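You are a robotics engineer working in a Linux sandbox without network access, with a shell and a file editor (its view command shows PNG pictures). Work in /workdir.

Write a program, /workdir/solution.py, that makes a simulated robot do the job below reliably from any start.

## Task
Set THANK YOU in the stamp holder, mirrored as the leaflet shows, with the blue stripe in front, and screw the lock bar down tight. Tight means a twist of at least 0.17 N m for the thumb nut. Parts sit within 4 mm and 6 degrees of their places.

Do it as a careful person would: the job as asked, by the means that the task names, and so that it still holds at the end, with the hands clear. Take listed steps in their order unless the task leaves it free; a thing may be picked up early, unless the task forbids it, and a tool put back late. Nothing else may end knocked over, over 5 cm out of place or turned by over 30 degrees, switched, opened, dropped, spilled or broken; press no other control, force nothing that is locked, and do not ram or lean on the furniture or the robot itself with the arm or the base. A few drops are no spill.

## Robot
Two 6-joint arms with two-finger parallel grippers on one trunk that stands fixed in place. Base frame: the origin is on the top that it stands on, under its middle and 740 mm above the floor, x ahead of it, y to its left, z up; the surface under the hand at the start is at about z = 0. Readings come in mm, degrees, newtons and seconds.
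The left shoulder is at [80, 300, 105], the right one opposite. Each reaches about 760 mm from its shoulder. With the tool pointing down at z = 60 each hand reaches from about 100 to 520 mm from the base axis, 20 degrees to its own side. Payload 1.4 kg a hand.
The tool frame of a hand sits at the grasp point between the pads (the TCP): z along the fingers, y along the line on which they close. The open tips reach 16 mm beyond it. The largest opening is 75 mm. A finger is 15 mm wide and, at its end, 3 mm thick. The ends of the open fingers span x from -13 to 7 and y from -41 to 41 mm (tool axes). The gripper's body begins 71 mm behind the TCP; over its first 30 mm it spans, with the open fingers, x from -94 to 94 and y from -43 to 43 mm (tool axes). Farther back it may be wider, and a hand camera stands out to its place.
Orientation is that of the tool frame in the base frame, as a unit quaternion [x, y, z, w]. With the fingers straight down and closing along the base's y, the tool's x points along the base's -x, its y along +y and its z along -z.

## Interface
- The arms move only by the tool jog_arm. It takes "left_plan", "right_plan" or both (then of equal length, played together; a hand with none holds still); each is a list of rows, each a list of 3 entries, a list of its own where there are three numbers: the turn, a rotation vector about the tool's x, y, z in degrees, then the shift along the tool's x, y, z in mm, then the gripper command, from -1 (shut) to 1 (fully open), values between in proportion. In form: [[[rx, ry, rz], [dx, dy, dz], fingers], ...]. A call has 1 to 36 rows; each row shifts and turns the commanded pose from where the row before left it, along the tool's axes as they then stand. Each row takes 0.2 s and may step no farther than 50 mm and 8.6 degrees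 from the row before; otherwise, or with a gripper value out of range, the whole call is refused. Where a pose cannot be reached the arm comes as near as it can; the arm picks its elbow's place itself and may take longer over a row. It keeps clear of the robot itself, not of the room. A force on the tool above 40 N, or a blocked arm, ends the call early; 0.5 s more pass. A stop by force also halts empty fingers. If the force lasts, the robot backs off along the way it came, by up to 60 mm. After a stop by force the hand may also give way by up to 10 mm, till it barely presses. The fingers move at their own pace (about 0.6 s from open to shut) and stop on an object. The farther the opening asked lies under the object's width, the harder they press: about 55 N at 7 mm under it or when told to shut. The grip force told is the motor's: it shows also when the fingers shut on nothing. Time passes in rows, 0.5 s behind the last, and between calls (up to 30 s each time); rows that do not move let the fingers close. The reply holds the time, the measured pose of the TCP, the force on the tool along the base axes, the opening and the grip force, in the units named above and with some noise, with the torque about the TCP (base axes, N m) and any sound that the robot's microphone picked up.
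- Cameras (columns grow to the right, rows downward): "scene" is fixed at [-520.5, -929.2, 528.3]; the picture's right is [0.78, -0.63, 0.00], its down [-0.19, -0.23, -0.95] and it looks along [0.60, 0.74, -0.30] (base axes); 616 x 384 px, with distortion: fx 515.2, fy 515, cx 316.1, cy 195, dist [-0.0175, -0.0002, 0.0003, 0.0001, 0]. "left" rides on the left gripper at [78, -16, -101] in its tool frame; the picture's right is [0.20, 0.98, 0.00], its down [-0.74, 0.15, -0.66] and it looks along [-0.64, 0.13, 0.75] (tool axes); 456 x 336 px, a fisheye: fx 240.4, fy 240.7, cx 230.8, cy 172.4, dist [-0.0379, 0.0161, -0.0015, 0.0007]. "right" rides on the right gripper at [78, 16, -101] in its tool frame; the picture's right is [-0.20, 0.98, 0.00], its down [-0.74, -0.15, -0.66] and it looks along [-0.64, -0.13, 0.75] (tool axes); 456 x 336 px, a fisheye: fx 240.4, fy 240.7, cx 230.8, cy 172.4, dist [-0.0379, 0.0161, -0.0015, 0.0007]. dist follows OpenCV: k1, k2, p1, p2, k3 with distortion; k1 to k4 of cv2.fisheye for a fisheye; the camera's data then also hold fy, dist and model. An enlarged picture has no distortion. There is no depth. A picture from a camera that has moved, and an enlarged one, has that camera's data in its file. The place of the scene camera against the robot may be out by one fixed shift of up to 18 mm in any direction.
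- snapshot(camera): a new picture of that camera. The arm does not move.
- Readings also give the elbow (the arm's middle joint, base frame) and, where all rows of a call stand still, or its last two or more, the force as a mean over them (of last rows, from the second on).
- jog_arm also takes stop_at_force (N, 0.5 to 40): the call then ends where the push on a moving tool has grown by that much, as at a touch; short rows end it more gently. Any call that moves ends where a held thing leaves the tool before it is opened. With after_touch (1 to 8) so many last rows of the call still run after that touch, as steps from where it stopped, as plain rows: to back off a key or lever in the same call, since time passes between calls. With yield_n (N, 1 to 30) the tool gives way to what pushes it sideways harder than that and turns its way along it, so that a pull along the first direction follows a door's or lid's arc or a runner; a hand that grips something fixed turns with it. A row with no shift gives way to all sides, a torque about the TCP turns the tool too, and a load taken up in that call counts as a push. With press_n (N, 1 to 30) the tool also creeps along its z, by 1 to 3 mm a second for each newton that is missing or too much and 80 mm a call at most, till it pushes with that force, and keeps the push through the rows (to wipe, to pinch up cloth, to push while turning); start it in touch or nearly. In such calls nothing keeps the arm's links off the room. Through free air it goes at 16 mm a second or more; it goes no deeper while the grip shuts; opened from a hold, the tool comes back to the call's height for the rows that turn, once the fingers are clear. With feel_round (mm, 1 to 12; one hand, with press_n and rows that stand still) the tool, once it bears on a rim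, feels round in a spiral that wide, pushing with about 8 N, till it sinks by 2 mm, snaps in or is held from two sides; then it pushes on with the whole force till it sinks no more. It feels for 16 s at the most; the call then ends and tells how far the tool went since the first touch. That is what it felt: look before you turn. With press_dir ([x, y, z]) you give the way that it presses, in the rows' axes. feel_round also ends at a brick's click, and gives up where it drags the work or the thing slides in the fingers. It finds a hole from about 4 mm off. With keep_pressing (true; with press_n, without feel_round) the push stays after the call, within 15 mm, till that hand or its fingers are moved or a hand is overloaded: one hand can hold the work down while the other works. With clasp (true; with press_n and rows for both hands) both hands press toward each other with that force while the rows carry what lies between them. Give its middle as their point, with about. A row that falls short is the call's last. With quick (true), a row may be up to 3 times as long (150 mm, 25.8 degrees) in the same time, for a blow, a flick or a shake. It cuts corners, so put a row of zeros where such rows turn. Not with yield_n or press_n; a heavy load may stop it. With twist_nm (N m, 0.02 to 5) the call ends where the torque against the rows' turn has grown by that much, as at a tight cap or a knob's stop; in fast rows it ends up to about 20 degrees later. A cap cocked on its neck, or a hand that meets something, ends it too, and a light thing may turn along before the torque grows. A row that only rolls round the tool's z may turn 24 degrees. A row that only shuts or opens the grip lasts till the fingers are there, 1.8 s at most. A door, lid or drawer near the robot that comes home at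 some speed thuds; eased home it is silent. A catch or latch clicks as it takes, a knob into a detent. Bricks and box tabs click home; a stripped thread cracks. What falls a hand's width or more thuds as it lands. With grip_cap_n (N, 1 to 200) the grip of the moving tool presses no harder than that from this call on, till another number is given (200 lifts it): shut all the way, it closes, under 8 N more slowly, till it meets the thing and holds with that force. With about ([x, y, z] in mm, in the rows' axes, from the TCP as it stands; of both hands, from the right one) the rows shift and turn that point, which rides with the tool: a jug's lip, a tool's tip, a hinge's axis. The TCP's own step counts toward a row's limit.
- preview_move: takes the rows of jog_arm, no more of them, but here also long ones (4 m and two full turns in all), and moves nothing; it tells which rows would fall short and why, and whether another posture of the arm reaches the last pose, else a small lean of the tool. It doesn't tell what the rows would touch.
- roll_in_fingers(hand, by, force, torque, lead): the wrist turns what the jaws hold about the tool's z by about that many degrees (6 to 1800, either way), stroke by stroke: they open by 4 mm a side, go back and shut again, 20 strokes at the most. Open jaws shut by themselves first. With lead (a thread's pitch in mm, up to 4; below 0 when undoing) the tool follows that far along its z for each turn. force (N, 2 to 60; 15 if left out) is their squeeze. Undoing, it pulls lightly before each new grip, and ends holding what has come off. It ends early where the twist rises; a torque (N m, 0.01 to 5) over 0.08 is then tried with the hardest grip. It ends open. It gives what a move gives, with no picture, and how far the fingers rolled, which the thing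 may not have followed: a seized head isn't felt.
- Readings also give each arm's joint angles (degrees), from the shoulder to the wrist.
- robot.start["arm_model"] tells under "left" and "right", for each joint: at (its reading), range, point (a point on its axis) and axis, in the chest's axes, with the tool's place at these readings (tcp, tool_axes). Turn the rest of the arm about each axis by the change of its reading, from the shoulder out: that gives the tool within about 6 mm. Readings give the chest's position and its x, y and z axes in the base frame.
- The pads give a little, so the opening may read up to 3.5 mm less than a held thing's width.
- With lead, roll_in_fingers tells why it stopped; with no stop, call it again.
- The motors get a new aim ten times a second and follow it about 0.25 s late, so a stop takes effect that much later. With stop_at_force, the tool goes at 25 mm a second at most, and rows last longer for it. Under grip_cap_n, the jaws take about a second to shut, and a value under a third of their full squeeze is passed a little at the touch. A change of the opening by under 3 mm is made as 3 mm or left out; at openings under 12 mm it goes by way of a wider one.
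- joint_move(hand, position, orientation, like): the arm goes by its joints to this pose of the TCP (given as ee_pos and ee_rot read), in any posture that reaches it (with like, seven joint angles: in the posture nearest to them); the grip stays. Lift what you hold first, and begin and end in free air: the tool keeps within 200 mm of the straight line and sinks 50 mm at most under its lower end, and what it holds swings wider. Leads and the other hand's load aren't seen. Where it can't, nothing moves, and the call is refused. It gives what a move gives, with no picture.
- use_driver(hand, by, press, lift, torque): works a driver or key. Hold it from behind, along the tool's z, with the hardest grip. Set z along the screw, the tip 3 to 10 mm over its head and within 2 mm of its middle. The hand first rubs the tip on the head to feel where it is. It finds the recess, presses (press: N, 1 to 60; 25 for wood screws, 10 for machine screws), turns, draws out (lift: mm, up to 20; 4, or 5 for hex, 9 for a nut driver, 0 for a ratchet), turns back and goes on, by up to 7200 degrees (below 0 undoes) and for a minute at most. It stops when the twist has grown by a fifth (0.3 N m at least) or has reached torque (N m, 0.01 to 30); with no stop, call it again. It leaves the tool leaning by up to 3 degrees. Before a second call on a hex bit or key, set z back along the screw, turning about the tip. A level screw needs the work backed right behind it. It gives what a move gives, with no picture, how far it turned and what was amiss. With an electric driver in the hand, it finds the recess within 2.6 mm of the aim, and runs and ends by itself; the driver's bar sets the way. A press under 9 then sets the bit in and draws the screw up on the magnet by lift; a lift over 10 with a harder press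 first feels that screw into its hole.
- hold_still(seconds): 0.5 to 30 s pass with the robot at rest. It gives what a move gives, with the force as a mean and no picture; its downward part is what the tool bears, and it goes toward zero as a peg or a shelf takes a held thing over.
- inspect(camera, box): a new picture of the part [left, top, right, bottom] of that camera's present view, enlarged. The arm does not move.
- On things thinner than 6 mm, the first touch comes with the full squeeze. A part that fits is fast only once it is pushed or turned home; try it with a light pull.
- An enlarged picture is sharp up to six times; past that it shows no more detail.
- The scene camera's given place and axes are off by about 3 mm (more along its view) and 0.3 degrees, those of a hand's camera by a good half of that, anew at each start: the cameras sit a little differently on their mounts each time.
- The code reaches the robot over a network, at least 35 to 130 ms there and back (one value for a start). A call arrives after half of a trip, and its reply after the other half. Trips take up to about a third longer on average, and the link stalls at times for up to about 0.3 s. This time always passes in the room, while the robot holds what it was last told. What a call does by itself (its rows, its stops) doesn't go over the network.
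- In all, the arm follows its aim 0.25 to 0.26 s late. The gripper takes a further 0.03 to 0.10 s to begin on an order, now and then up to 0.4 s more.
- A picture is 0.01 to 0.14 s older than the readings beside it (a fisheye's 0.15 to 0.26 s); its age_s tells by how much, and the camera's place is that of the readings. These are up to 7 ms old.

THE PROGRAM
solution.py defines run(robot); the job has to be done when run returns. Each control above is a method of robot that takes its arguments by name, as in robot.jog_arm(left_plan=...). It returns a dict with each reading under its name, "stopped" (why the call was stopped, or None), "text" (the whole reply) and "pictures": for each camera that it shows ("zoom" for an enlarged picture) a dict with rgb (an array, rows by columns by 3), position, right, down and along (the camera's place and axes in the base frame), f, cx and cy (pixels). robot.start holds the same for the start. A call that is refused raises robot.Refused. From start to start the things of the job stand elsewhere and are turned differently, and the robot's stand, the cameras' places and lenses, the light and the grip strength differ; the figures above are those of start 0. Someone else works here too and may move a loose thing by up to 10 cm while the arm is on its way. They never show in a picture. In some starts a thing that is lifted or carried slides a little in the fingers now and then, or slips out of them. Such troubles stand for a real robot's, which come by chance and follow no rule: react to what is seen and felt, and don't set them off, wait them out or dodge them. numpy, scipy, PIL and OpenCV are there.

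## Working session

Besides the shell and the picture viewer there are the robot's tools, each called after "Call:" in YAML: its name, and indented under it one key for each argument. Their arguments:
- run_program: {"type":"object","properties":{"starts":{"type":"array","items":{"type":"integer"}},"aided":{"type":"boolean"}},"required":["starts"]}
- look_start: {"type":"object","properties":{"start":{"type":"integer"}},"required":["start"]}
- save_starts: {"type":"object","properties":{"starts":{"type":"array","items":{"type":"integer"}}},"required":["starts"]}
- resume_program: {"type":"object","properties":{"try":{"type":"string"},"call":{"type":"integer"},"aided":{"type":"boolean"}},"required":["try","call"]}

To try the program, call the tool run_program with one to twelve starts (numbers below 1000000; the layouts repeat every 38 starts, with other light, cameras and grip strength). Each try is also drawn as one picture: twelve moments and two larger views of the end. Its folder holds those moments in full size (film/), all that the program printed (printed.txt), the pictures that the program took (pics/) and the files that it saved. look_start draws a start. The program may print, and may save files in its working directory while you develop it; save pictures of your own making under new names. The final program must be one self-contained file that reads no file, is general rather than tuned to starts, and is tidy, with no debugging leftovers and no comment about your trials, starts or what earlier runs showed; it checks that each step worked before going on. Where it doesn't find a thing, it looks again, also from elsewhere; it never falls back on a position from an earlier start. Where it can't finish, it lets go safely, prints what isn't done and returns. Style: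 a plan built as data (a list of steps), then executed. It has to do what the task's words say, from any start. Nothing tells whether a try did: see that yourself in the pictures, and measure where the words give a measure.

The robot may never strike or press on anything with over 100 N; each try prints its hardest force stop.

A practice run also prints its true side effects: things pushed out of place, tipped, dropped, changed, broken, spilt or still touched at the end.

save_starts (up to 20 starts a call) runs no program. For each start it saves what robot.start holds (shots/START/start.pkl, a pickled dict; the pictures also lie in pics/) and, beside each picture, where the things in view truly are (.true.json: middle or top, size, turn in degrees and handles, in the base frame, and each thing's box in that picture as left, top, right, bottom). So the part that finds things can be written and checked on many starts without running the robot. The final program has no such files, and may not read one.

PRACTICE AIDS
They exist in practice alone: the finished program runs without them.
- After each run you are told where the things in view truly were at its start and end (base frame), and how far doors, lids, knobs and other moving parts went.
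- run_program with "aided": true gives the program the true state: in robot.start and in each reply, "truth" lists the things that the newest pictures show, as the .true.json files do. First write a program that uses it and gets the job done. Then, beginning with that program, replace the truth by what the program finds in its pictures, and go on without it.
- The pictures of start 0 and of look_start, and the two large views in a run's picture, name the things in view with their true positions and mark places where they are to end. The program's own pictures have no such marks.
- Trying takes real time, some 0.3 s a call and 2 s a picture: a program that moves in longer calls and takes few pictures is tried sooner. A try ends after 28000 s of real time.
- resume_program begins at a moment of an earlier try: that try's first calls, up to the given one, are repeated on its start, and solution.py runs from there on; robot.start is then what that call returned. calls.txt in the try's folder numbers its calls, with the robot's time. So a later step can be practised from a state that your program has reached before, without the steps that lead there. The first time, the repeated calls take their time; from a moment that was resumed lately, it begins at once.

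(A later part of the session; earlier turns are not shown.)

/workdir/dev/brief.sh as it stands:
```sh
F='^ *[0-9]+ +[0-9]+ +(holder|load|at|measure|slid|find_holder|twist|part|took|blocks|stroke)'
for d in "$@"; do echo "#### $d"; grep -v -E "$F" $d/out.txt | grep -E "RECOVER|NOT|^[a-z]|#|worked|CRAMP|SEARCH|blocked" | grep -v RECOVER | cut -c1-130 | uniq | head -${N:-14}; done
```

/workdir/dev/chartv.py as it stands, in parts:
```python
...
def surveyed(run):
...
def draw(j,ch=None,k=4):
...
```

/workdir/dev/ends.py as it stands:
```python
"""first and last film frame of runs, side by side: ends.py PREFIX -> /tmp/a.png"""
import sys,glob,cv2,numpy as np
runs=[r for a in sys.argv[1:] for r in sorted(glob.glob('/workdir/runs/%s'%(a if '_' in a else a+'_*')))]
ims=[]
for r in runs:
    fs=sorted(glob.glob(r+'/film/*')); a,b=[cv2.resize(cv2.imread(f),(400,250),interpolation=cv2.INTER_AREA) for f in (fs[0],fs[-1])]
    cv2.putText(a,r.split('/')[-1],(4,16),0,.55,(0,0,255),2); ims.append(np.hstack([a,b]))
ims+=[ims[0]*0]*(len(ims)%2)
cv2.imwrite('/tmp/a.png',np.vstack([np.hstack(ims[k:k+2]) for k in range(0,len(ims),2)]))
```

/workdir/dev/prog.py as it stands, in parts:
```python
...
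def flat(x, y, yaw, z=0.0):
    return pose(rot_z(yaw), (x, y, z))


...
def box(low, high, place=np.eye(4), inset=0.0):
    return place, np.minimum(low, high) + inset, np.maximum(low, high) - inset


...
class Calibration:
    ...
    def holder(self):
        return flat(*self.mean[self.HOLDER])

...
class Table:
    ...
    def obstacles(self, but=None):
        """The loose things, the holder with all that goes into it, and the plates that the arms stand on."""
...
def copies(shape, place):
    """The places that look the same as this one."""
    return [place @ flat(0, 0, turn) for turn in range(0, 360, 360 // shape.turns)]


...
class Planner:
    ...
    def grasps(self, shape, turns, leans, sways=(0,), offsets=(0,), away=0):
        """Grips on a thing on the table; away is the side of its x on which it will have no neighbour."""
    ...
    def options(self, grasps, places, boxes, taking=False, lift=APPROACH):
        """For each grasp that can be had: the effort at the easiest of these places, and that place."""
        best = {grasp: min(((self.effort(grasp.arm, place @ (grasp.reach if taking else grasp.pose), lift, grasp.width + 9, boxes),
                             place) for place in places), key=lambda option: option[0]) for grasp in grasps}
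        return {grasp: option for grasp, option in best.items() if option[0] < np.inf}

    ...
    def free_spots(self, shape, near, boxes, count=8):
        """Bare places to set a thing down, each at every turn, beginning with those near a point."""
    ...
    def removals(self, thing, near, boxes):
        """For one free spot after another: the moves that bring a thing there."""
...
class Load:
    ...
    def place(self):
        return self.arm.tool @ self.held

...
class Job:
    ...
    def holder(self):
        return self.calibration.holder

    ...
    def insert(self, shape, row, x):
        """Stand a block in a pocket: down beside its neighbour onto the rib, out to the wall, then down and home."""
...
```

Call:
run_program:
  starts: [94,84,110,82,81,90,76,96,117,104,107,85]
  aided: true

```text
start 94: the program ran to its end; ended at 1904 s after 964 calls; force stops 0; side effects: none; picture: runs/048_start94/film.png
truly, at the start (base frame, mm): stamp holder middle [315.0, 69.0, 21.0], turned 89.0 degrees; letter t block middle [333.0, -101.0, 17.0], turned 122.0 degrees; letter h block middle [134.0, 294.0, 17.0], turned 32.0 degrees; letter a block middle [147.0, 76.0, 17.0], turned 60.0 degrees; letter n block middle [270.0, 199.0, 17.0], turned 26.0 degrees; letter k block middle [260.0, 320.0, 17.0], turned -111.0 degrees; heart block middle [202.0, 111.0, 17.0], turned 153.0 degrees; letter y block middle [281.0, -72.0, 17.0], turned -81.0 degrees; letter o block middle [379.0, -213.0, 17.0], turned -141.0 degrees; letter u block middle [245.0, -132.0, 17.0], turned -113.0 degrees; heart block middle [169.0, 196.0, 17.0], turned 34.0 degrees; lock bar middle [440.0, -50.0, 6.0], turned -114.0 degrees; thumb nut middle [450.0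, -191.0, 7.0], turned 158.0 degrees; thumb nut middle [556.0, -183.0, 7.0], turned 4.0 degrees; lantern post middle [435.0, -383.0, 80.0], turned 90.0 degrees; letter v block middle [325.0, 265.0, 17.0], turned -89.0 degrees
truly, at the end (base frame, mm): stamp holder middle [311.0, 69.0, 21.0], turned -96.0 degrees; letter t block middle [332.0, 27.0, 29.0], turned -96.0 degrees; letter h block middle [333.0, 46.0, 29.0], turned 84.0 degrees; letter a block middle [335.0, 67.0, 29.0], turned -96.0 degrees; letter n block middle [337.0, 86.0, 29.0], turned -96.0 degrees; letter k block middle [339.0, 106.0, 29.0], turned -96.0 degrees; heart block middle [288.0, 31.0, 29.0], turned -96.0 degrees; letter y block middle [290.0, 51.0, 29.0], turned -96.0 degrees; heart block middle [296.0, 111.0, 29.0], turned -96.0 degrees; lock bar middle [314.0, 69.0, 24.0], turned -96.0 degrees; thumb nut middle [307.0, -1.0, 36.0], turned -40.0 degrees; thumb nut middle [321.0, 139.0, 36.0], turned 12.0 degrees; pink mailer middle [112.0, 690.0, 2.0], turned -90.0 degrees; pink mailer back wall middle [203.0, 690.0, 2.0], turned to -0.0 degrees (shut 90.0, open 0.0); pink mailer front wall middle [22.0, 690.0, 2.0], turned to 0.0 degrees (shut 90.0, open 0.0); pink mailer right outer wall middle [112.0, 565.0, 2.0], turned to -0.0 degrees (shut 90.0, open 0.0)
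truly, parts that move: pink mailer back wall turns from 90 (shut) to 0 (open) degrees: -0 at the start, -0 to -0 on the way, -0 at the end; pink mailer right back ear turns from 90 (shut) to 0 (open) degrees: 0 at the start, 0 to 0 on the way, 0 at the end; pink mailer right outer wall turns from 90 (shut) to 0 (open) degrees: -0 at the start, -0 to -0 on the way, -0 at the end; pink mailer right lid wing turns from 90 (shut) to 0 (open) degrees: 0 at the start, 0 to 0 on the way, 0 at the end; pink mailer right inner wall turns from 90 (shut) to 0 (open) degrees: 0 at the start, 0 to 0 on the way, 0 at the end; pink mailer front wall turns from 90 (shut) to 0 (open) degrees: 0 at the start, 0 to 0 on the way, 0 at the end
THANK YOU is set and the lock bar is tight.

start 84: the program ran to its end; ended at 1665 s after 865 calls; force stops 0; side effects: none; picture: runs/048_start84/film.png
truly, at the start (base frame, mm): stamp holder middle [292.0, -26.0, 21.0], turned -100.0 degrees; letter t block middle [170.0, -18.0, 17.0], turned 173.0 degrees; letter h block middle [107.0, -130.0, 17.0], turned -31.0 degrees; letter a block middle [244.0, -208.0, 17.0], turned 91.0 degrees; letter n block middle [125.0, -72.0, 17.0], turned 117.0 degrees; letter k block middle [189.0, -68.0, 17.0], turned -37.0 degrees; heart block middle [78.0, -23.0, 17.0], turned 135.0 degrees; letter y block middle [288.0, -165.0, 17.0], turned 174.0 degrees; letter u block middle [373.0, 125.0, 17.0], turned 15.0 degrees; heart block middle [283.0, 173.0, 17.0], turned -50.0 degrees; lock bar middle [414.0, -139.0, 6.0], turned -99.0 degrees; thumb nut middle [198.0, 76.0, 7.0], turned 71.0 degrees; thumb nut middle [329.0, -352.0, 7.0], turned 60.0 degrees; lantern post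 middle [385.0, -433.0, 80.0], turned 90.0 degrees; letter e block middle [275.0, -295.0, 17.0], turned -87.0 degrees; letter v block middle [275.0, 215.0, 17.0], turned -89.0 degrees
truly, at the end (base frame, mm): stamp holder middle [291.0, -25.0, 21.0], turned -100.0 degrees; letter t block middle [309.0, -70.0, 29.0], turned -100.0 degrees; letter h block middle [313.0, -50.0, 29.0], turned -100.0 degrees; letter a block middle [316.0, -30.0, 29.0], turned -100.0 degrees; letter n block middle [320.0, -10.0, 29.0], turned 80.0 degrees; letter k block middle [323.0, 10.0, 29.0], turned -100.0 degrees; heart block middle [267.0, -63.0, 29.0], turned -100.0 degrees; letter y block middle [270.0, -43.0, 29.0], turned -100.0 degrees; letter o block middle [274.0, -23.0, 29.0], turned 80.0 degrees; letter u block middle [277.0, -3.0, 29.0], turned -100.0 degrees; heart block middle [280.0, 17.0, 29.0], turned -100.0 degrees; lock bar middle [295.0, -26.0, 24.0], turned -100.0 degrees; thumb nut middle [283.0, -95.0, 36.0], turned -46.0 degrees; thumb nut middle [306.0, 43.0, 36.0], turned -176.0 degrees; pink mailer back wall middle [153.0, 640.0, 2.0], turned to -0.0 degrees (shut 90.0, open 0.0); pink mailer middle [62.0, 640.0, 2.0], turned -90.0 degrees
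truly, parts that move: pink mailer back wall turns from 90 (shut) to 0 (open) degrees: -0 at the start, -0 to -0 on the way, -0 at the end; pink mailer right lid wing turns from 90 (shut) to 0 (open) degrees: 0 at the start, 0 to 0 on the way, 0 at the end
THANK YOU is set and the lock bar is tight.

start 110: the program ran to its end; ended at 1906 s after 954 calls; force stops 0; side effects: none; picture: runs/048_start110/film.png
truly, at the start (base frame, mm): stamp holder middle [274.0, -11.0, 21.0], turned -164.0 degrees; letter t block middle [56.0, 176.0, 17.0], turned 14.0 degrees; letter h block middle [367.0, 292.0, 17.0], turned -40.0 degrees; letter a block middle [198.0, 107.0, 17.0], turned -103.0 degrees; letter n block middle [183.0, 159.0, 17.0], turned 180.0 degrees; letter k block middle [296.0, 206.0, 17.0], turned 15.0 degrees; heart block middle [1.0, 162.0, 17.0], turned -149.0 degrees; letter y block middle [312.0, 113.0, 17.0], turned -4.0 degrees; letter o block middle [387.0, -249.0, 17.0], turned -10.0 degrees; letter u block middle [337.0, 160.0, 17.0], turned -172.0 degrees; heart block middle [254.0, 260.0, 17.0], turned -137.0 degrees; lock bar middle [406.0, 79.0, 6.0], turned -89.0 degrees; thumb nut middle [151.0, 116.0, 7.0], turned -84.0 degrees; thumb nut middle [242.0, 128.0, 7.0], turned 92.0 degrees; lantern post middle [385.0, -333.0, 80.0], turned 90.0 degrees; letter e block middle [275.0, -195.0, 17.0], turned -87.0 degrees
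truly, at the end (base frame, mm): stamp holder middle [268.0, -20.0, 21.0], turned -100.0 degrees; letter t block middle [286.0, -64.0, 29.0], turned -100.0 degrees; letter h block middle [289.0, -45.0, 29.0], turned -100.0 degrees; letter a block middle [293.0, -25.0, 29.0], turned -100.0 degrees; letter n block middle [296.0, -5.0, 29.0], turned 80.0 degrees; letter k block middle [300.0, 15.0, 29.0], turned -100.0 degrees; heart block middle [257.0, 22.0, 29.0], turned -100.0 degrees; letter y block middle [246.0, -37.0, 29.0], turned -100.0 degrees; letter o block middle [250.0, -18.0, 29.0], turned 80.0 degrees; letter u block middle [253.0, 2.0, 29.0], turned -100.0 degrees; heart block middle [243.0, -57.0, 29.0], turned -100.0 degrees; lock bar middle [271.0, -21.0, 24.0], turned -100.0 degrees; thumb nut middle [259.0, -89.0, 36.0], turned 161.0 degrees; thumb nut middle [283.0, 48.0, 36.0], turned -24.0 degrees; pink mailer right back ear middle [151.0, 624.0, 2.0], turned to 0.0 degrees (shut 90.0, open 0.0); pink mailer right outer wall middle [62.0, 615.0, 2.0], turned to -0.0 degrees (shut 90.0, open 0.0)
truly, parts that move: pink mailer right back ear turns from 90 (shut) to 0 (open) degrees: 0 at the start, 0 to 0 on the way, 0 at the end; pink mailer right outer wall turns from 90 (shut) to 0 (open) degrees: -0 at the start, -0 to -0 on the way, -0 at the end; pink mailer right lid wing turns from 90 (shut) to 0 (open) degrees: 0 at the start, 0 to 0 on the way, 0 at the end; pink mailer back wall turns from 90 (shut) to 0 (open) degrees: -0 at the start, -0 to -0 on the way, -0 at the end
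THANK YOU is set and the lock bar is tight.

start 82: the program ran to its end; ended at 1771 s after 933 calls; force stops 0; side effects: none; picture: runs/048_start82/film.png
truly, at the start (base frame, mm): stamp holder middle [258.0, 47.0, 21.0], turned -89.0 degrees; letter t block middle [0.0, -124.0, 17.0], turned 81.0 degrees; letter h block middle [149.0, 14.0, 17.0], turned -124.0 degrees; letter a block middle [300.0, -125.0, 17.0], turned -64.0 degrees; heart block middle [203.0, 336.0, 17.0], turned 75.0 degrees; letter y block middle [135.0, 66.0, 17.0], turned 124.0 degrees; letter o block middle [99.0, -46.0, 17.0], turned 161.0 degrees; letter u block middle [210.0, 170.0, 17.0], turned -158.0 degrees; heart block middle [387.0, 148.0, 17.0], turned -153.0 degrees; lock bar middle [373.0, 22.0, 6.0], turned -103.0 degrees; thumb nut middle [316.0, -198.0, 7.0], turned -121.0 degrees; lantern post middle [335.0, -383.0, 80.0], turned 90.0 degrees; lantern post middle [335.0, -431.0, 80.0], turned 90.0 degrees; letter v block middle [225.0, 265.0, 17.0], turned -89.0 degrees; lantern post middle [335.0, -479.0, 80.0], turned 0.0 degrees; post holder middle [335.0, -455.0, 10.0], turned -90.0 degrees
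truly, at the end (base frame, mm): stamp holder middle [256.0, 47.0, 21.0], turned -89.0 degrees; letter t block middle [283.0, 6.0, 29.0], turned -89.0 degrees; letter h block middle [282.0, 26.0, 29.0], turned -89.0 degrees; letter a block middle [282.0, 46.0, 29.0], turned -89.0 degrees; letter n block middle [281.0, 66.0, 29.0], turned 91.0 degrees; letter k block middle [281.0, 87.0, 29.0], turned -89.0 degrees; heart block middle [238.0, 86.0, 29.0], turned -89.0 degrees; letter y block middle [239.0, 26.0, 29.0], turned -89.0 degrees; letter o block middle [239.0, 46.0, 29.0], turned 91.0 degrees; letter u block middle [238.0, 66.0, 29.0], turned -89.0 degrees; heart block middle [239.0, 6.0, 29.0], turned -89.0 degrees; lock bar middle [260.0, 47.0, 24.0], turned -89.0 degrees; thumb nut middle [261.0, -23.0, 36.0], turned -61.0 degrees; thumb nut middle [258.0, 117.0, 36.0], turned 16.0 degrees; pink mailer back wall middle [103.0, 690.0, 2.0], turned to -0.0 degrees (shut 90.0, open 0.0); doily panel middle [185.0, -525.0, 59.0], turned 0.0 degrees
truly, parts that move: pink mailer back wall turns from 90 (shut) to 0 (open) degrees: -0 at the start, -0 to -0 on the way, -0 at the end; pink mailer lid turns from 90 (shut) to 0 (open) degrees: -0 at the start, -0 to -0 on the way, -0 at the end; pink mailer right back ear turns from 90 (shut) to 0 (open) degrees: 0 at the start, 0 to 0 on the way, 0 at the end; pink mailer right lid wing turns from 90 (shut) to 0 (open) degrees: 0 at the start, 0 to 0 on the way, 0 at the end
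THANK YOU is set and the lock bar is tight.

start 81: the program ran to its end; ended at 1972 s after 1067 calls; force stops 0; side effects: none; picture: runs/048_start81/film.png
truly, at the start (base frame, mm): stamp holder middle [336.0, 10.0, 21.0], turned -90.0 degrees; letter t block middle [141.0, 6.0, 17.0], turned 28.0 degrees; letter h block middle [406.0, 232.0, 17.0], turned -45.0 degrees; letter a block middle [414.0, -26.0, 17.0], turned 106.0 degrees; letter n block middle [247.0, -47.0, 17.0], turned 43.0 degrees; letter k block middle [406.0, 181.0, 17.0], turned -93.0 degrees; heart block middle [240.0, 202.0, 17.0], turned 87.0 degrees; letter y block middle [209.0, -133.0, 17.0], turned -167.0 degrees; letter o block middle [47.0, -94.0, 17.0], turned -5.0 degrees; letter u block middle [201.0, -5.0, 17.0], turned 119.0 degrees; heart block middle [285.0, 194.0, 17.0], turned 97.0 degrees; lock bar middle [455.0, 10.0, 6.0], turned -88.0 degrees; thumb nut middle [276.0, -138.0, 7.0], turned -131.0 degrees; thumb nut middle [355.0, -144.0, 7.0], turned 127.0 degrees; lantern post middle [435.0, -383.0, 80.0], turned 90.0 degrees; letter v block middle [325.0, 265.0, 17.0], turned -89.0 degrees
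truly, at the end (base frame, mm): stamp holder middle [336.0, 10.0, 21.0], turned -90.0 degrees; letter t block middle [361.0, -31.0, 29.0], turned -90.0 degrees; letter h block middle [361.0, -11.0, 29.0], turned -90.0 degrees; letter a block middle [361.0, 9.0, 29.0], turned -90.0 degrees; letter n block middle [361.0, 29.0, 29.0], turned -90.0 degrees; letter k block middle [361.0, 49.0, 29.0], turned -90.0 degrees; heart block middle [317.0, -31.0, 29.0], turned -90.0 degrees; letter y block middle [317.0, -11.0, 29.0], turned -90.0 degrees; letter o block middle [318.0, 9.0, 29.0], turned -90.0 degrees; letter u block middle [318.0, 29.0, 29.0], turned -90.0 degrees; heart block middle [318.0, 49.0, 29.0], turned -90.0 degrees; lock bar middle [339.0, 10.0, 24.0], turned -90.0 degrees; thumb nut middle [339.0, -60.0, 36.0], turned 28.0 degrees; thumb nut middle [340.0, 80.0, 36.0], turned 84.0 degrees; pink mailer middle [112.0, 690.0, 2.0], turned -90.0 degrees; pink mailer back wall middle [203.0, 690.0, 2.0], turned to -0.0 degrees (shut 90.0, open 0.0)
truly, parts that move: pink mailer back wall turns from 90 (shut) to 0 (open) degrees: -0 at the start, -0 to -0 on the way, -0 at the end; pink mailer right back ear turns from 90 (shut) to 0 (open) degrees: 0 at the start, 0 to 0 on the way, 0 at the end; pink mailer right outer wall turns from 90 (shut) to 0 (open) degrees: -0 at the start, -0 to -0 on the way, -0 at the end; pink mailer right lid wing turns from 90 (shut) to 0 (open) degrees: 0 at the start, 0 to 0 on the way, 0 at the end; pink mailer right inner wall turns from 90 (shut) to 0 (open) degrees: 0 at the start, 0 to 0 on the way, 0 at the end; pink mailer front wall turns from 90 (shut) to 0 (open) degrees: 0 at the start, 0 to 0 on the way,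 0 at the end
THANK YOU is set and the lock bar is tight.

start 90: the program ran to its end; ended at 1844 s after 964 calls; force stops 0; side effects: none; picture: runs/048_start90/film.png
truly, at the start (base frame, mm): stamp holder middle [236.0, 10.0, 21.0], turned -90.0 degrees; letter t block middle [267.0, -121.0, 17.0], turned -160.0 degrees; letter h block middle [126.0, 139.0, 17.0], turned -150.0 degrees; letter a block middle [290.0, -169.0, 17.0], turned 106.0 degrees; letter n block middle [278.0, 248.0, 17.0], turned 66.0 degrees; letter k block middle [235.0, 308.0, 17.0], turned -176.0 degrees; heart block middle [381.0, 227.0, 17.0], turned -96.0 degrees; letter y block middle [389.0, -161.0, 17.0], turned -135.0 degrees; letter o block middle [83.0, -77.0, 17.0], turned -123.0 degrees; letter u block middle [179.0, 163.0, 17.0], turned 0.0 degrees; heart block middle [172.0, -168.0, 17.0], turned -123.0 degrees; lock bar middle [355.0, -20.0, 6.0], turned -81.0 degrees; thumb nut middle [381.0, 108.0, 7.0], turned 144.0 degrees; thumb nut middle [206.0, -115.0, 7.0], turned 63.0 degrees; lantern post middle [335.0, -383.0, 80.0], turned 90.0 degrees; lantern post middle [335.0, -431.0, 80.0], turned 90.0 degrees
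truly, at the end (base frame, mm): stamp holder middle [235.0, 10.0, 21.0], turned -90.0 degrees; letter t block middle [260.0, -31.0, 29.0], turned -90.0 degrees; letter h block middle [260.0, -11.0, 29.0], turned 90.0 degrees; letter a block middle [261.0, 9.0, 29.0], turned -90.0 degrees; letter n block middle [261.0, 29.0, 29.0], turned -90.0 degrees; letter k block middle [261.0, 49.0, 29.0], turned -90.0 degrees; heart block middle [217.0, 50.0, 29.0], turned -90.0 degrees; letter y block middle [217.0, -11.0, 29.0], turned -90.0 degrees; letter o block middle [217.0, 9.0, 29.0], turned -90.0 degrees; letter u block middle [217.0, 29.0, 29.0], turned -90.0 degrees; heart block middle [217.0, -31.0, 29.0], turned -90.0 degrees; lock bar middle [239.0, 10.0, 24.0], turned -90.0 degrees; thumb nut middle [239.0, 80.0, 36.0], turned 119.0 degrees; thumb nut middle [238.0, -60.0, 36.0], turned -45.0 degrees; pink mailer lid middle [191.0, 690.0, 2.0], turned to -0.0 degrees (shut 90.0, open 0.0); doily panel middle [185.0, -525.0, 59.0], turned 0.0 degrees
truly, parts that move: pink mailer back wall turns from 90 (shut) to 0 (open) degrees: -0 at the start, -0 to -0 on the way, -0 at the end; pink mailer lid turns from 90 (shut) to 0 (open) degrees: -0 at the start, -0 to -0 on the way, -0 at the end; pink mailer right lid wing turns from 90 (shut) to 0 (open) degrees: 0 at the start, 0 to 0 on the way, 0 at the end; pink mailer right back ear turns from 90 (shut) to 0 (open) degrees: 0 at the start, 0 to 0 on the way, 0 at the end
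THANK YOU is set and the lock bar is tight.

start 76: the program ran to its end; ended at 1911 s after 974 calls; force stops 0; side effects: none; picture: runs/048_start76/film.png
truly, at the start (base frame, mm): stamp holder middle [281.0, -29.0, 21.0], turned -105.0 degrees; letter t block middle [376.0, -195.0, 17.0], turned 177.0 degrees; letter h block middle [194.0, 128.0, 17.0], turned -5.0 degrees; letter a block middle [337.0, -156.0, 17.0], turned 85.0 degrees; letter n block middle [267.0, 137.0, 17.0], turned 168.0 degrees; letter k block middle [423.0, 110.0, 17.0], turned 116.0 degrees; heart block middle [161.0, 195.0, 17.0], turned -11.0 degrees; letter y block middle [176.0, 33.0, 17.0], turned -17.0 degrees; letter o block middle [410.0, -335.0, 17.0], turned 3.0 degrees; letter u block middle [241.0, 293.0, 17.0], turned -25.0 degrees; heart block middle [294.0, -188.0, 17.0], turned 23.0 degrees; lock bar middle [392.0, -84.0, 6.0], turned -92.0 degrees; thumb nut middle [62.0, -64.0, 7.0], turned 60.0 degrees; lantern post middle [385.0, -433.0, 80.0], turned 90.0 degrees; letter e block middle [275.0, -295.0, 17.0], turned -87.0 degrees; letter v block middle [275.0, 215.0, 17.0], turned -89.0 degrees
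truly, at the end (base frame, mm): stamp holder middle [281.0, -29.0, 21.0], turned -105.0 degrees; letter t block middle [295.0, -75.0, 29.0], turned -105.0 degrees; letter h block middle [300.0, -56.0, 29.0], turned -105.0 degrees; letter a block middle [305.0, -36.0, 29.0], turned -104.0 degrees; letter n block middle [310.0, -16.0, 29.0], turned 75.0 degrees; letter k block middle [315.0, 3.0, 29.0], turned -105.0 degrees; heart block middle [273.0, 14.0, 29.0], turned -105.0 degrees; letter y block middle [258.0, -45.0, 29.0], turned -105.0 degrees; letter o block middle [263.0, -25.0, 29.0], turned 75.0 degrees; letter u block middle [268.0, -5.0, 29.0], turned -105.0 degrees; heart block middle [253.0, -64.0, 29.0], turned -105.0 degrees; lock bar middle [285.0, -29.0, 24.0], turned -105.0 degrees; thumb nut middle [302.0, 38.0, 36.0], turned 58.0 degrees; thumb nut middle [266.0, -98.0, 36.0], turned -109.0 degrees; pink mailer back wall middle [153.0, 640.0, 2.0], turned to -0.0 degrees (shut 90.0, open 0.0); doily panel middle [235.0, -575.0, 59.0], turned 0.0 degrees
truly, parts that move: pink mailer back wall turns from 90 (shut) to 0 (open) degrees: -0 at the start, -0 to -0 on the way, -0 at the end; pink mailer right lid wing turns from 90 (shut) to 0 (open) degrees: 0 at the start, 0 to 0 on the way, 0 at the end
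THANK YOU is set and the lock bar is tight.

start 96: the program ran to its end; ended at 1877 s after 959 calls; force stops 0; side effects: none; picture: runs/048_start96/film.png
truly, at the start (base frame, mm): stamp holder middle [363.0, 42.0, 21.0], turned -81.0 degrees; letter t block middle [499.0, 74.0, 17.0], turned -141.0 degrees; letter h block middle [341.0, 180.0, 17.0], turned -109.0 degrees; letter a block middle [318.0, -122.0, 17.0], turned -170.0 degrees; letter n block middle [451.0, -184.0, 17.0], turned 131.0 degrees; letter k block middle [225.0, 231.0, 17.0], turned 7.0 degrees; heart block middle [100.0, 4.0, 17.0], turned 55.0 degrees; letter o block middle [187.0, 86.0, 17.0], turned 160.0 degrees; letter u block middle [462.0, 152.0, 17.0], turned 127.0 degrees; heart block middle [490.0, 221.0, 17.0], turned -69.0 degrees; lock bar middle [456.0, 35.0, 6.0], turned -93.0 degrees; thumb nut middle [255.0, 103.0, 7.0], turned -65.0 degrees; thumb nut middle [398.0, -185.0, 7.0], turned 133.0 degrees; lantern post middle [435.0, -383.0, 80.0], turned 90.0 degrees; letter v block middle [325.0, 265.0, 17.0], turned -89.0 degrees; letter e block middle [325.0, -245.0, 17.0], turned -87.0 degrees
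truly, at the end (base frame, mm): stamp holder middle [363.0, 42.0, 21.0], turned -82.0 degrees; letter t block middle [394.0, 6.0, 29.0], turned -81.0 degrees; letter h block middle [391.0, 26.0, 29.0], turned 99.0 degrees; letter a block middle [388.0, 45.0, 29.0], turned -81.0 degrees; letter n block middle [385.0, 65.0, 29.0], turned -82.0 degrees; letter k block middle [382.0, 85.0, 29.0], turned -82.0 degrees; heart block middle [351.0, -1.0, 29.0], turned -81.0 degrees; letter y block middle [348.0, 19.0, 29.0], turned -81.0 degrees; letter o block middle [345.0, 39.0, 29.0], turned 98.0 degrees; letter u block middle [342.0, 59.0, 29.0], turned -81.0 degrees; heart block middle [339.0, 79.0, 29.0], turned -81.0 degrees; lock bar middle [366.0, 42.0, 24.0], turned -81.0 degrees; thumb nut middle [377.0, -27.0, 36.0], turned 74.0 degrees; thumb nut middle [356.0, 112.0, 36.0], turned -110.0 degrees; pink mailer middle [112.0, 690.0, 2.0], turned -90.0 degrees; pink mailer back wall middle [203.0, 690.0, 2.0], turned to -0.0 degrees (shut 90.0, open 0.0)
truly, parts that move: pink mailer back wall turns from 90 (shut) to 0 (open) degrees: -0 at the start, -0 to -0 on the way, -0 at the end; pink mailer front wall turns from 90 (shut) to 0 (open) degrees: 0 at the start, 0 to 0 on the way, 0 at the end; pink mailer right back ear turns from 90 (shut) to 0 (open) degrees: 0 at the start, 0 to 0 on the way, 0 at the end; pink mailer right outer wall turns from 90 (shut) to 0 (open) degrees: -0 at the start, -0 to -0 on the way, -0 at the end; pink mailer right wall top turns from 90 (shut) to 0 (open) degrees: 0 at the start, 0 to 0 on the way, 0 at the end; pink mailer right lid wing turns from 90 (shut) to 0 (open) degrees: 0 at the start, 0 to 0 on the way, 0 at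 the end
THANK YOU is set and the lock bar is tight.

start 117: the program ran to its end; ended at 1774 s after 940 calls; force stops 0; side effects: none; picture: runs/048_start117/film.png
truly, at the start (base frame, mm): stamp holder middle [309.0, 106.0, 21.0], turned -90.0 degrees; letter t block middle [427.0, 7.0, 17.0], turned -112.0 degrees; letter h block middle [453.0, 381.0, 17.0], turned 100.0 degrees; letter a block middle [527.0, -131.0, 17.0], turned -157.0 degrees; letter n block middle [254.0, 299.0, 17.0], turned -129.0 degrees; letter k block middle [414.0, 147.0, 17.0], turned -45.0 degrees; heart block middle [216.0, 124.0, 17.0], turned 103.0 degrees; letter o block middle [234.0, 245.0, 17.0], turned -7.0 degrees; letter u block middle [371.0, -75.0, 17.0], turned -94.0 degrees; heart block middle [286.0, -25.0, 17.0], turned 6.0 degrees; lock bar middle [478.0, 193.0, 6.0], turned 102.0 degrees; thumb nut middle [169.0, 178.0, 7.0], turned 13.0 degrees; thumb nut middle [171.0, -100.0, 7.0], turned -147.0 degrees; lantern post middle [434.0, -285.0, 80.0], turned 90.0 degrees; lantern post middle [433.0, -341.0, 80.0], turned 90.0 degrees; lantern post middle [434.0, -380.0, 80.0], turned 0.0 degrees
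truly, at the end (base frame, mm): stamp holder middle [309.0, 106.0, 21.0], turned -90.0 degrees; letter t block middle [334.0, 65.0, 29.0], turned -90.0 degrees; letter h block middle [334.0, 85.0, 29.0], turned -90.0 degrees; letter a block middle [334.0, 105.0, 29.0], turned -90.0 degrees; letter n block middle [334.0, 125.0, 29.0], turned 90.0 degrees; letter k block middle [334.0, 145.0, 29.0], turned -90.0 degrees; heart block middle [291.0, 145.0, 29.0], turned -90.0 degrees; letter y block middle [291.0, 85.0, 29.0], turned -90.0 degrees; letter o block middle [291.0, 105.0, 29.0], turned 90.0 degrees; letter u block middle [291.0, 125.0, 29.0], turned -90.0 degrees; heart block middle [291.0, 65.0, 29.0], turned -90.0 degrees; lock bar middle [313.0, 106.0, 24.0], turned 90.0 degrees; thumb nut middle [312.0, 36.0, 36.0], turned -92.0 degrees; thumb nut middle [312.0, 176.0, 36.0], turned 110.0 degrees; pink mailer tuck flap middle [377.0, 790.0, 2.0], turned to -0.0 degrees (shut 90.0, open 0.0); letter v block middle [325.0, 365.0, 17.0], turned -89.0 degrees
truly, parts that move: pink mailer right lid wing turns from 90 (shut) to 0 (open) degrees: 0 at the start, 0 to 0 on the way, 0 at the end; pink mailer lid turns from 90 (shut) to 0 (open) degrees: -0 at the start, -0 to -0 on the way, -0 at the end; pink mailer right inner wall turns from 90 (shut) to 0 (open) degrees: 0 at the start, 0 to 0 on the way, 0 at the end; pink mailer right wall top turns from 90 (shut) to 0 (open) degrees: 0 at the start, 0 to 0 on the way, 0 at the end; pink mailer right back ear turns from 90 (shut) to 0 (open) degrees: 0 at the start, 0 to 0 on the way, 0 at the end; pink mailer right outer wall turns from 90 (shut) to 0 (open) degrees: -0 at the start, -0 to -0 on the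 way, -0 at the end; pink mailer tuck flap turns from 90 (shut) to 0 (open) degrees: -0 at the start, -0 to -0 on the way, -0 at the end
THANK YOU is set and the lock bar is tight.

start 104: the program ran to its end; ended at 1695 s after 908 calls; force stops 0; side effects: none; picture: runs/048_start104/film.png
truly, at the start (base frame, mm): stamp holder middle [321.0, 482.0, 21.0], turned 85.0 degrees; letter t block middle [218.0, 424.0, 17.0], turned 149.0 degrees; letter h block middle [385.0, 669.0, 17.0], turned 44.0 degrees; letter a block middle [223.0, 118.0, 17.0], turned 91.0 degrees; letter n block middle [217.0, 701.0, 17.0], turned -7.0 degrees; letter k block middle [188.0, 655.0, 17.0], turned 73.0 degrees; heart block middle [46.0, 678.0, 17.0], turned -106.0 degrees; letter y block middle [259.0, 342.0, 17.0], turned -92.0 degrees; letter o block middle [231.0, 476.0, 17.0], turned 143.0 degrees; letter u block middle [296.0, 625.0, 17.0], turned 16.0 degrees; heart block middle [63.0, 620.0, 17.0], turned -37.0 degrees; lock bar middle [426.0, 445.0, 6.0], turned -96.0 degrees; thumb nut middle [192.0, 368.0, 7.0], turned 49.0 degrees; thumb nut middle [328.0, 302.0, 7.0], turned 8.0 degrees; letter v block middle [275.0, 715.0, 17.0], turned -89.0 degrees; lantern post middle [385.0, -77.0, 80.0], turned -90.0 degrees
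truly, at the end (base frame, mm): stamp holder middle [321.0, 482.0, 21.0], turned 85.0 degrees; letter t block middle [299.0, 524.0, 29.0], turned 85.0 degrees; letter h block middle [298.0, 504.0, 29.0], turned 85.0 degrees; letter a block middle [296.0, 484.0, 29.0], turned 85.0 degrees; letter n block middle [294.0, 464.0, 29.0], turned 85.0 degrees; letter k block middle [292.0, 444.0, 29.0], turned 85.0 degrees; heart block middle [336.0, 440.0, 29.0], turned 85.0 degrees; letter y block middle [340.0, 500.0, 29.0], turned 86.0 degrees; letter o block middle [339.0, 480.0, 29.0], turned -94.0 degrees; letter u block middle [337.0, 460.0, 29.0], turned 86.0 degrees; heart block middle [342.0, 520.0, 29.0], turned 86.0 degrees; lock bar middle [317.0, 482.0, 24.0], turned -95.0 degrees; thumb nut middle [312.0, 412.0, 36.0], turned 55.0 degrees; thumb nut middle [323.0, 552.0, 36.0], turned 81.0 degrees; letter v block middle [275.0, 715.0, 17.0], turned -89.0 degrees; pink mailer right inner wall middle [62.0, 946.0, 2.0], turned to 0.0 degrees (shut 90.0, open 0.0)
truly, parts that move: pink mailer right inner wall turns from 90 (shut) to 0 (open) degrees: 0 at the start, 0 to 0 on the way, 0 at the end
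Not done: turn the blue stripe to the front

start 107: the program ran to its end; ended at 1747 s after 921 calls; force stops 0; side effects: none; picture: runs/048_start107/film.png
truly, at the start (base frame, mm): stamp holder middle [331.0, 37.0, 21.0], turned -1.0 degrees; letter h block middle [313.0, 338.0, 17.0], turned -162.0 degrees; letter a block middle [157.0, 75.0, 17.0], turned -162.0 degrees; letter n block middle [325.0, 209.0, 17.0], turned 3.0 degrees; letter k block middle [378.0, 206.0, 17.0], turned 174.0 degrees; heart block middle [165.0, -58.0, 17.0], turned -146.0 degrees; letter y block middle [366.0, -100.0, 17.0], turned -82.0 degrees; letter o block middle [342.0, -193.0, 17.0], turned -175.0 degrees; letter u block middle [432.0, 232.0, 17.0], turned 112.0 degrees; heart block middle [219.0, -59.0, 17.0], turned 38.0 degrees; lock bar middle [478.0, 50.0, 6.0], turned -100.0 degrees; thumb nut middle [295.0, -59.0, 7.0], turned 68.0 degrees; thumb nut middle [445.0, -218.0, 7.0], turned -143.0 degrees; lantern post middle [435.0, -383.0, 80.0], turned 90.0 degrees; letter v block middle [325.0, 265.0, 17.0], turned -89.0 degrees; letter e block middle [325.0, -245.0, 17.0], turned -87.0 degrees
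truly, at the end (base frame, mm): stamp holder middle [332.0, 33.0, 21.0], turned -78.0 degrees; letter t block middle [365.0, -2.0, 29.0], turned -79.0 degrees; letter h block middle [361.0, 18.0, 29.0], turned 101.0 degrees; letter a block middle [357.0, 37.0, 29.0], turned -79.0 degrees; letter n block middle [353.0, 57.0, 29.0], turned -78.0 degrees; letter k block middle [349.0, 77.0, 29.0], turned -79.0 degrees; heart block middle [307.0, 69.0, 29.0], turned -79.0 degrees; letter y block middle [319.0, 9.0, 29.0], turned -78.0 degrees; letter o block middle [315.0, 29.0, 29.0], turned -79.0 degrees; letter u block middle [311.0, 49.0, 29.0], turned -79.0 degrees; heart block middle [323.0, -11.0, 29.0], turned -78.0 degrees; lock bar middle [336.0, 33.0, 24.0], turned 101.0 degrees; thumb nut middle [350.0, -35.0, 36.0], turned 9.0 degrees; thumb nut middle [322.0, 102.0, 36.0], turned 33.0 degrees; pink mailer middle [112.0, 690.0, 2.0], turned -90.0 degrees; pink mailer back wall middle [203.0, 690.0, 2.0], turned to -0.0 degrees (shut 90.0, open 0.0)
truly, parts that move: pink mailer back wall turns from 90 (shut) to 0 (open) degrees: -0 at the start, -0 to -0 on the way, -0 at the end; pink mailer front wall turns from 90 (shut) to 0 (open) degrees: 0 at the start, 0 to 0 on the way, 0 at the end; pink mailer right back ear turns from 90 (shut) to 0 (open) degrees: 0 at the start, 0 to 0 on the way, 0 at the end; pink mailer right outer wall turns from 90 (shut) to 0 (open) degrees: -0 at the start, -0 to -0 on the way, -0 at the end; pink mailer right wall top turns from 90 (shut) to 0 (open) degrees: 0 at the start, 0 to 0 on the way, 0 at the end; pink mailer right lid wing turns from 90 (shut) to 0 (open) degrees: 0 at the start, 0 to 0 on the way, 0 at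 the end
THANK YOU is set and the lock bar is tight.

start 85: the program ran to its end; ended at 1738 s after 908 calls; force stops 0; side effects: none; picture: runs/048_start85/film.png
truly, at the start (base frame, mm): stamp holder middle [261.0, 19.0, 21.0], turned -97.0 degrees; letter t block middle [416.0, -83.0, 17.0], turned -168.0 degrees; letter n block middle [408.0, 246.0, 17.0], turned -119.0 degrees; letter k block middle [338.0, 182.0, 17.0], turned 64.0 degrees; heart block middle [292.0, 154.0, 17.0], turned -97.0 degrees; letter y block middle [404.0, -142.0, 17.0], turned -178.0 degrees; letter o block middle [43.0, -104.0, 17.0], turned 117.0 degrees; letter u block middle [254.0, 196.0, 17.0], turned 127.0 degrees; heart block middle [109.0, 51.0, 17.0], turned -7.0 degrees; lock bar middle [391.0, 30.0, 6.0], turned 57.0 degrees; thumb nut middle [356.0, -221.0, 7.0], turned 26.0 degrees; thumb nut middle [123.0, -119.0, 7.0], turned -177.0 degrees; lantern post middle [385.0, -333.0, 80.0], turned 90.0 degrees; letter v block middle [275.0, 315.0, 17.0], turned -89.0 degrees; letter e block middle [275.0, -195.0, 17.0], turned -87.0 degrees; lantern post middle [385.0, -381.0, 80.0], turned 90.0 degrees
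truly, at the end (base frame, mm): stamp holder middle [262.0, 19.0, 21.0], turned -97.0 degrees; letter t block middle [282.0, -24.0, 29.0], turned -97.0 degrees; letter h block middle [284.0, -5.0, 29.0], turned -97.0 degrees; letter a block middle [287.0, 15.0, 29.0], turned -98.0 degrees; letter n block middle [289.0, 36.0, 29.0], turned 84.0 degrees; letter k block middle [292.0, 56.0, 29.0], turned -96.0 degrees; heart block middle [249.0, 61.0, 29.0], turned -97.0 degrees; letter y block middle [242.0, 1.0, 29.0], turned -96.0 degrees; letter o block middle [244.0, 20.0, 29.0], turned -96.0 degrees; letter u block middle [246.0, 41.0, 29.0], turned -97.0 degrees; heart block middle [239.0, -19.0, 29.0], turned -96.0 degrees; lock bar middle [265.0, 18.0, 24.0], turned -97.0 degrees; thumb nut middle [274.0, 88.0, 36.0], turned 62.0 degrees; thumb nut middle [257.0, -51.0, 36.0], turned 69.0 degrees; pink mailer right back ear middle [151.0, 624.0, 2.0], turned to 0.0 degrees (shut 90.0, open 0.0); pink mailer right outer wall middle [62.0, 615.0, 2.0], turned to -0.0 degrees (shut 90.0, open 0.0)
truly, parts that move: pink mailer right back ear turns from 90 (shut) to 0 (open) degrees: 0 at the start, 0 to 0 on the way, 0 at the end; pink mailer right outer wall turns from 90 (shut) to 0 (open) degrees: -0 at the start, -0 to -0 on the way, -0 at the end; pink mailer back wall turns from 90 (shut) to 0 (open) degrees: -0 at the start, -0 to -0 on the way, -0 at the end; pink mailer right wall top turns from 90 (shut) to 0 (open) degrees: 0 at the start, 0 to 0 on the way, 0 at the end; pink mailer right lid wing turns from 90 (shut) to 0 (open) degrees: 0 at the start, 0 to 0 on the way, 0 at the end; pink mailer right inner wall turns from 90 (shut) to 0 (open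) degrees: 0 at the start, 0 to 0 on the way, 0 at the end
THANK YOU is set and the lock bar is tight.
```

```bash
cd /workdir; grep -l BUG runs/048_*/out.txt; N=12 sh dev/brief.sh runs/048_*; python dev/ends.py 048
```

```text
#### runs/048_start104
turn the blue stripe to the front: O is out of reach
 577  918  worked 73.0 TRUE bar[-0 -1 24 y180 t0]
#### runs/048_start107
#### runs/048_start110
set U: the fingers did not get round it
#### runs/048_start117
   #196 jog_arm: stopped in row 9 (left hand): the held thing left the tool; the commanded pose is now the measured one
set H: stopped in row 9 (left hand): the held thing left the tool; the commanded pose is now the measured one
 198  254 SEARCH H [443.7 385.6]
 248  341 SEARCH H [410. 350.]
 287  411 NOT THERE A
 291  414 NOT THERE A
#### runs/048_start76
   #559 jog_arm: stopped in row 8 (right hand): the held thing left the tool; the commanded pose is now the measured one
put the lock bar on: stopped in row 8 (right hand): the held thing left the tool; the commanded pose is now the measured one
 564  944 SEARCH bar [386.7 -90.3]
#### runs/048_start81
 359  534 NOT THERE O
 359  534 SEARCH O [ 54.3 -94.5]
   #472 jog_arm: stopped in row 7 (left hand): the held thing left the tool; the commanded pose is now the measured one
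set the right heart: stopped in row 7 (left hand): the held thing left the tool; the commanded pose is now the measured one
 474  734 SEARCH heart [298.5 150.9]
 515  799 NOT THERE heart
 515  799 SEARCH heart [288.9 164.2]
 637 1018 SEARCH heart [385. 250.]
#### runs/048_start82
#### runs/048_start84
 402  636   blocked 0 2
 402  636   CRAMPED
#### runs/048_start85
 218  291 NOT THERE A
 222  294 NOT THERE A
#### runs/048_start90
   #379 jog_arm: stopped in row 6 (left hand): the held thing left the tool; the commanded pose is now the measured one
set O: stopped in row 6 (left hand): the held thing left the tool; the commanded pose is now the measured one
 384  609 SEARCH O [ 71.7 -77.6]
set the right heart: the fingers did not get round it
#### runs/048_start94
set K: the holder is not to be seen
#### runs/048_start96
```

View /workdir/runs/048_start104/film.png

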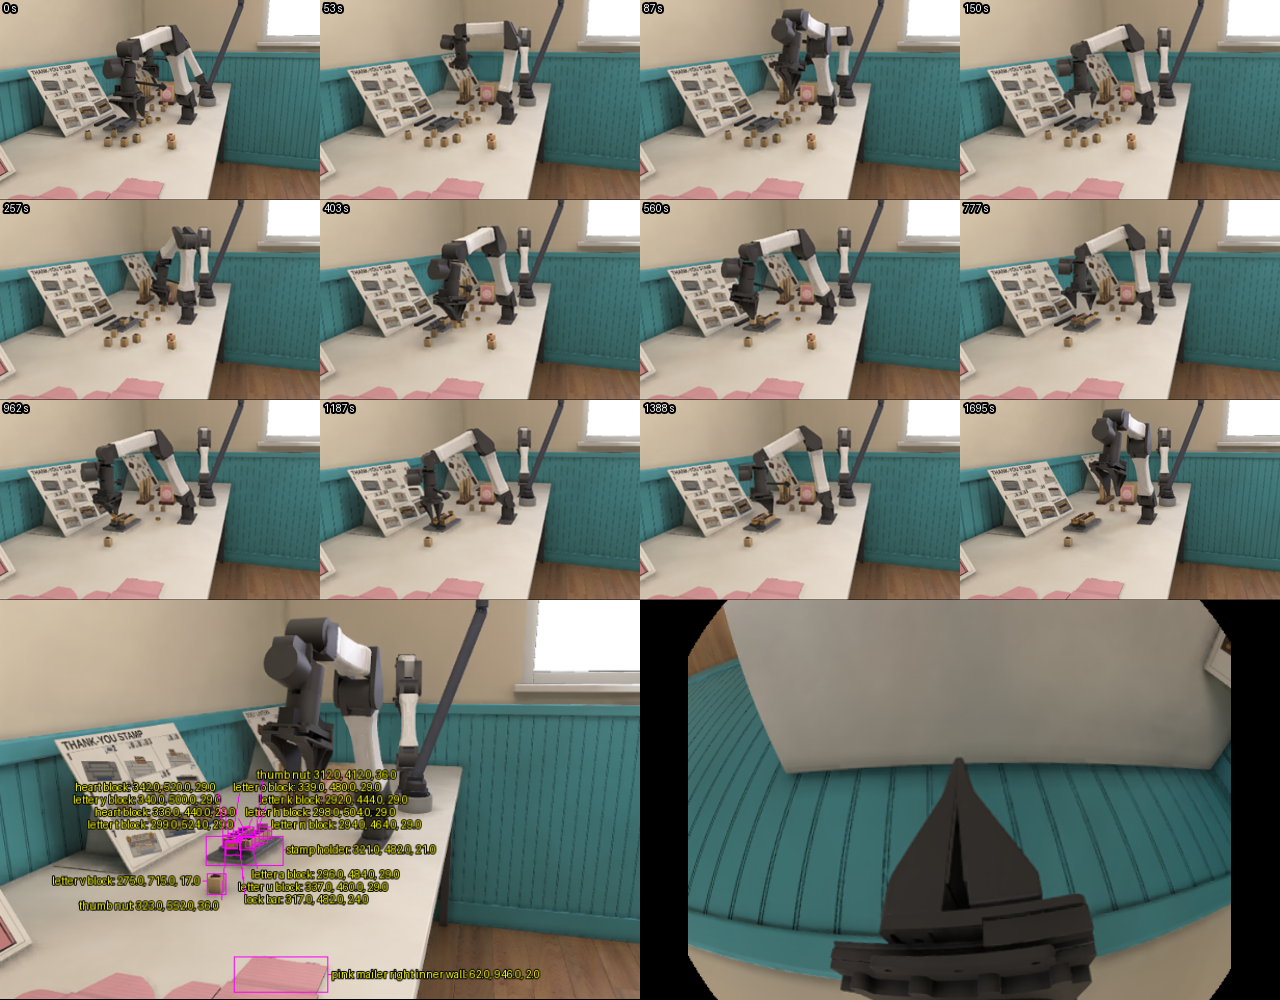

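```bash
cd /workdir && grep -v -E '^ *[0-9]+ +[0-9]+ +(holder|load|at|measure|slid|find_holder|twist|part|took|blocks|stroke)' runs/048_start104/out.txt | head -40 | cut -c1-170; grep -n "SWEPT_RADIUS" dev/parts/*.py; cat > /tmp/t.py <<'EOF'
import sys; sys.path.insert(0,'/workdir/dev')
from chartv import *
j,views,low=surveyed('048_start104')
cv2.imwrite('/tmp/a.png',draw(j,k=6))
th=[t for t in j.table.loose if t.shape.name=='O'][0]
room=P.box((-P.SWEPT_RADIUS,)*3,(P.SWEPT_RADIUS,)*3,P.flat(*j.holder[:2,3],0))
boxes=j.table.obstacles(th.place)+[room]
print([ (p[0][:2,3],len(p)) for p in j.planner.free_spots(th.shape,th.place[:2,3],boxes,12)])
print([ (len(m),min([x.effort for x in m],default=None)) for m in j.planner.removals(th,th.place[:2,3],boxes)])
sh=th.shape; g=j.planner.grasps(sh, sh.grips, P.LEANS + (40, -30), sh.sways, (0, -4, 4))
s=j.planner.options(g,P.copies(sh,th.place),j.table.obstacles(th.place),True); print(len(s),sorted(round(v[0],1) for v in s.values())[:10])
EOF
python /tmp/t.py
```

```text
   0    0 ===== raise the arms
   8   17 ===== find the parts
 126  117 ===== measure the arms against the holder
 140  134 ===== turn the blue stripe to the front
turn the blue stripe to the front: O is out of reach
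 140  134 RECOVER
turn the blue stripe to the front: O is out of reach
 141  137 RECOVER
turn the blue stripe to the front: O is out of reach
 142  139 RECOVER
turn the blue stripe to the front: O is out of reach
 143  141 RECOVER
turn the blue stripe to the front: O is out of reach
 144  143 RECOVER
turn the blue stripe to the front: O is out of reach
 145  144 RECOVER
turn the blue stripe to the front: O is out of reach
 146  146 RECOVER
turn the blue stripe to the front: O is out of reach
 147  148 RECOVER
 148  150 ===== set T
 148  150 move T left turn 0 lean 10 sway 0 (222 426 148) -> (305 530 86) effort 0.3 last
 175  196 ===== set H
 175  196 move H left turn 0 lean 20 sway 0 (390 671 44) -> (304 509 86) effort 0.2 last
 202  240 ===== set A
 202  240 move A left turn -90 lean 10 sway 0 (237 125 88) -> (235 575 60) effort 0.7 DETOUR
 224  281  set down (235 575 60) tilt 0
 224  281 move A left turn 0 lean 10 sway 0 (234 576 60) -> (303 490 86) effort 0.0 last
 252  327 ===== set N
 252  327 move N left turn 0 lean 10 sway 0 (222 701 -8) -> (301 470 86) effort 0.0 last
 282  384 ===== set K
 282  384 move K left turn 0 lean 10 sway 0 (192 658 74) -> (300 450 86) effort 0.0 last
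 311  431 ===== set Y
 311  431 move Y left turn 0 lean 10 sway 0 (263 343 -93) -> (347 502 86) effort 0.0 last
 338  482 ===== set O
 338  482 move O left turn 0 lean 10 sway 0 (237 481 -36) -> (345 482 86) effort 0.0 last
 366  533 ===== set U
 366  533 move U left turn 0 lean 10 sway 0 (300 631 18) -> (344 463 86) effort 0.0 last
 396  588 ===== set the right heart
 396  588 move heart left turn 180 lean 10 sway 0 (70 618 -37) -> (235 575 150) effort 0.1 DETOUR
dev/parts/30_shapes.py:9:SWEPT_RADIUS = 113.0  # the holder needs this much room to turn
dev/parts/85_job.py:336:            near = [thing for thing in self.table.loose if SWEPT_RADIUS > norm(
dev/parts/85_job.py:340:            move = self.planner.aside(near[0], box((-SWEPT_RADIUS,) * 3, (SWEPT_RADIUS,) * 3, flat(*self.holder[:2, 3], 0)))
[(array([185., 600.]), 4), (array([185., 525.]), 4), (array([385., 350.]), 1), (array([260., 625.]), 4), (array([410., 300.]), 6), (array([310., 350.]), 1), (array([185., 450.]), 4), (array([385., 250.]), 6), (array([335., 625.]), 1), (array([360., 200.]), 6), (array([460., 400.]), 2), (array([310., 275.]), 1)]
[(0, None), (0, None), (0, None), (0, None), (2, np.float64(0.0)), (0, None), (0, None), (6, np.float64(0.0)), (0, None), (6, np.float64(0.0)), (0, None), (1, np.float64(0.0))]
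404 [np.float64(0.0), np.float64(0.0), np.float64(0.0), np.float64(0.0), np.float64(0.0), np.float64(0.0), np.float64(0.0), np.float64(0.0), np.float64(0.0), np.float64(0.0)]
```

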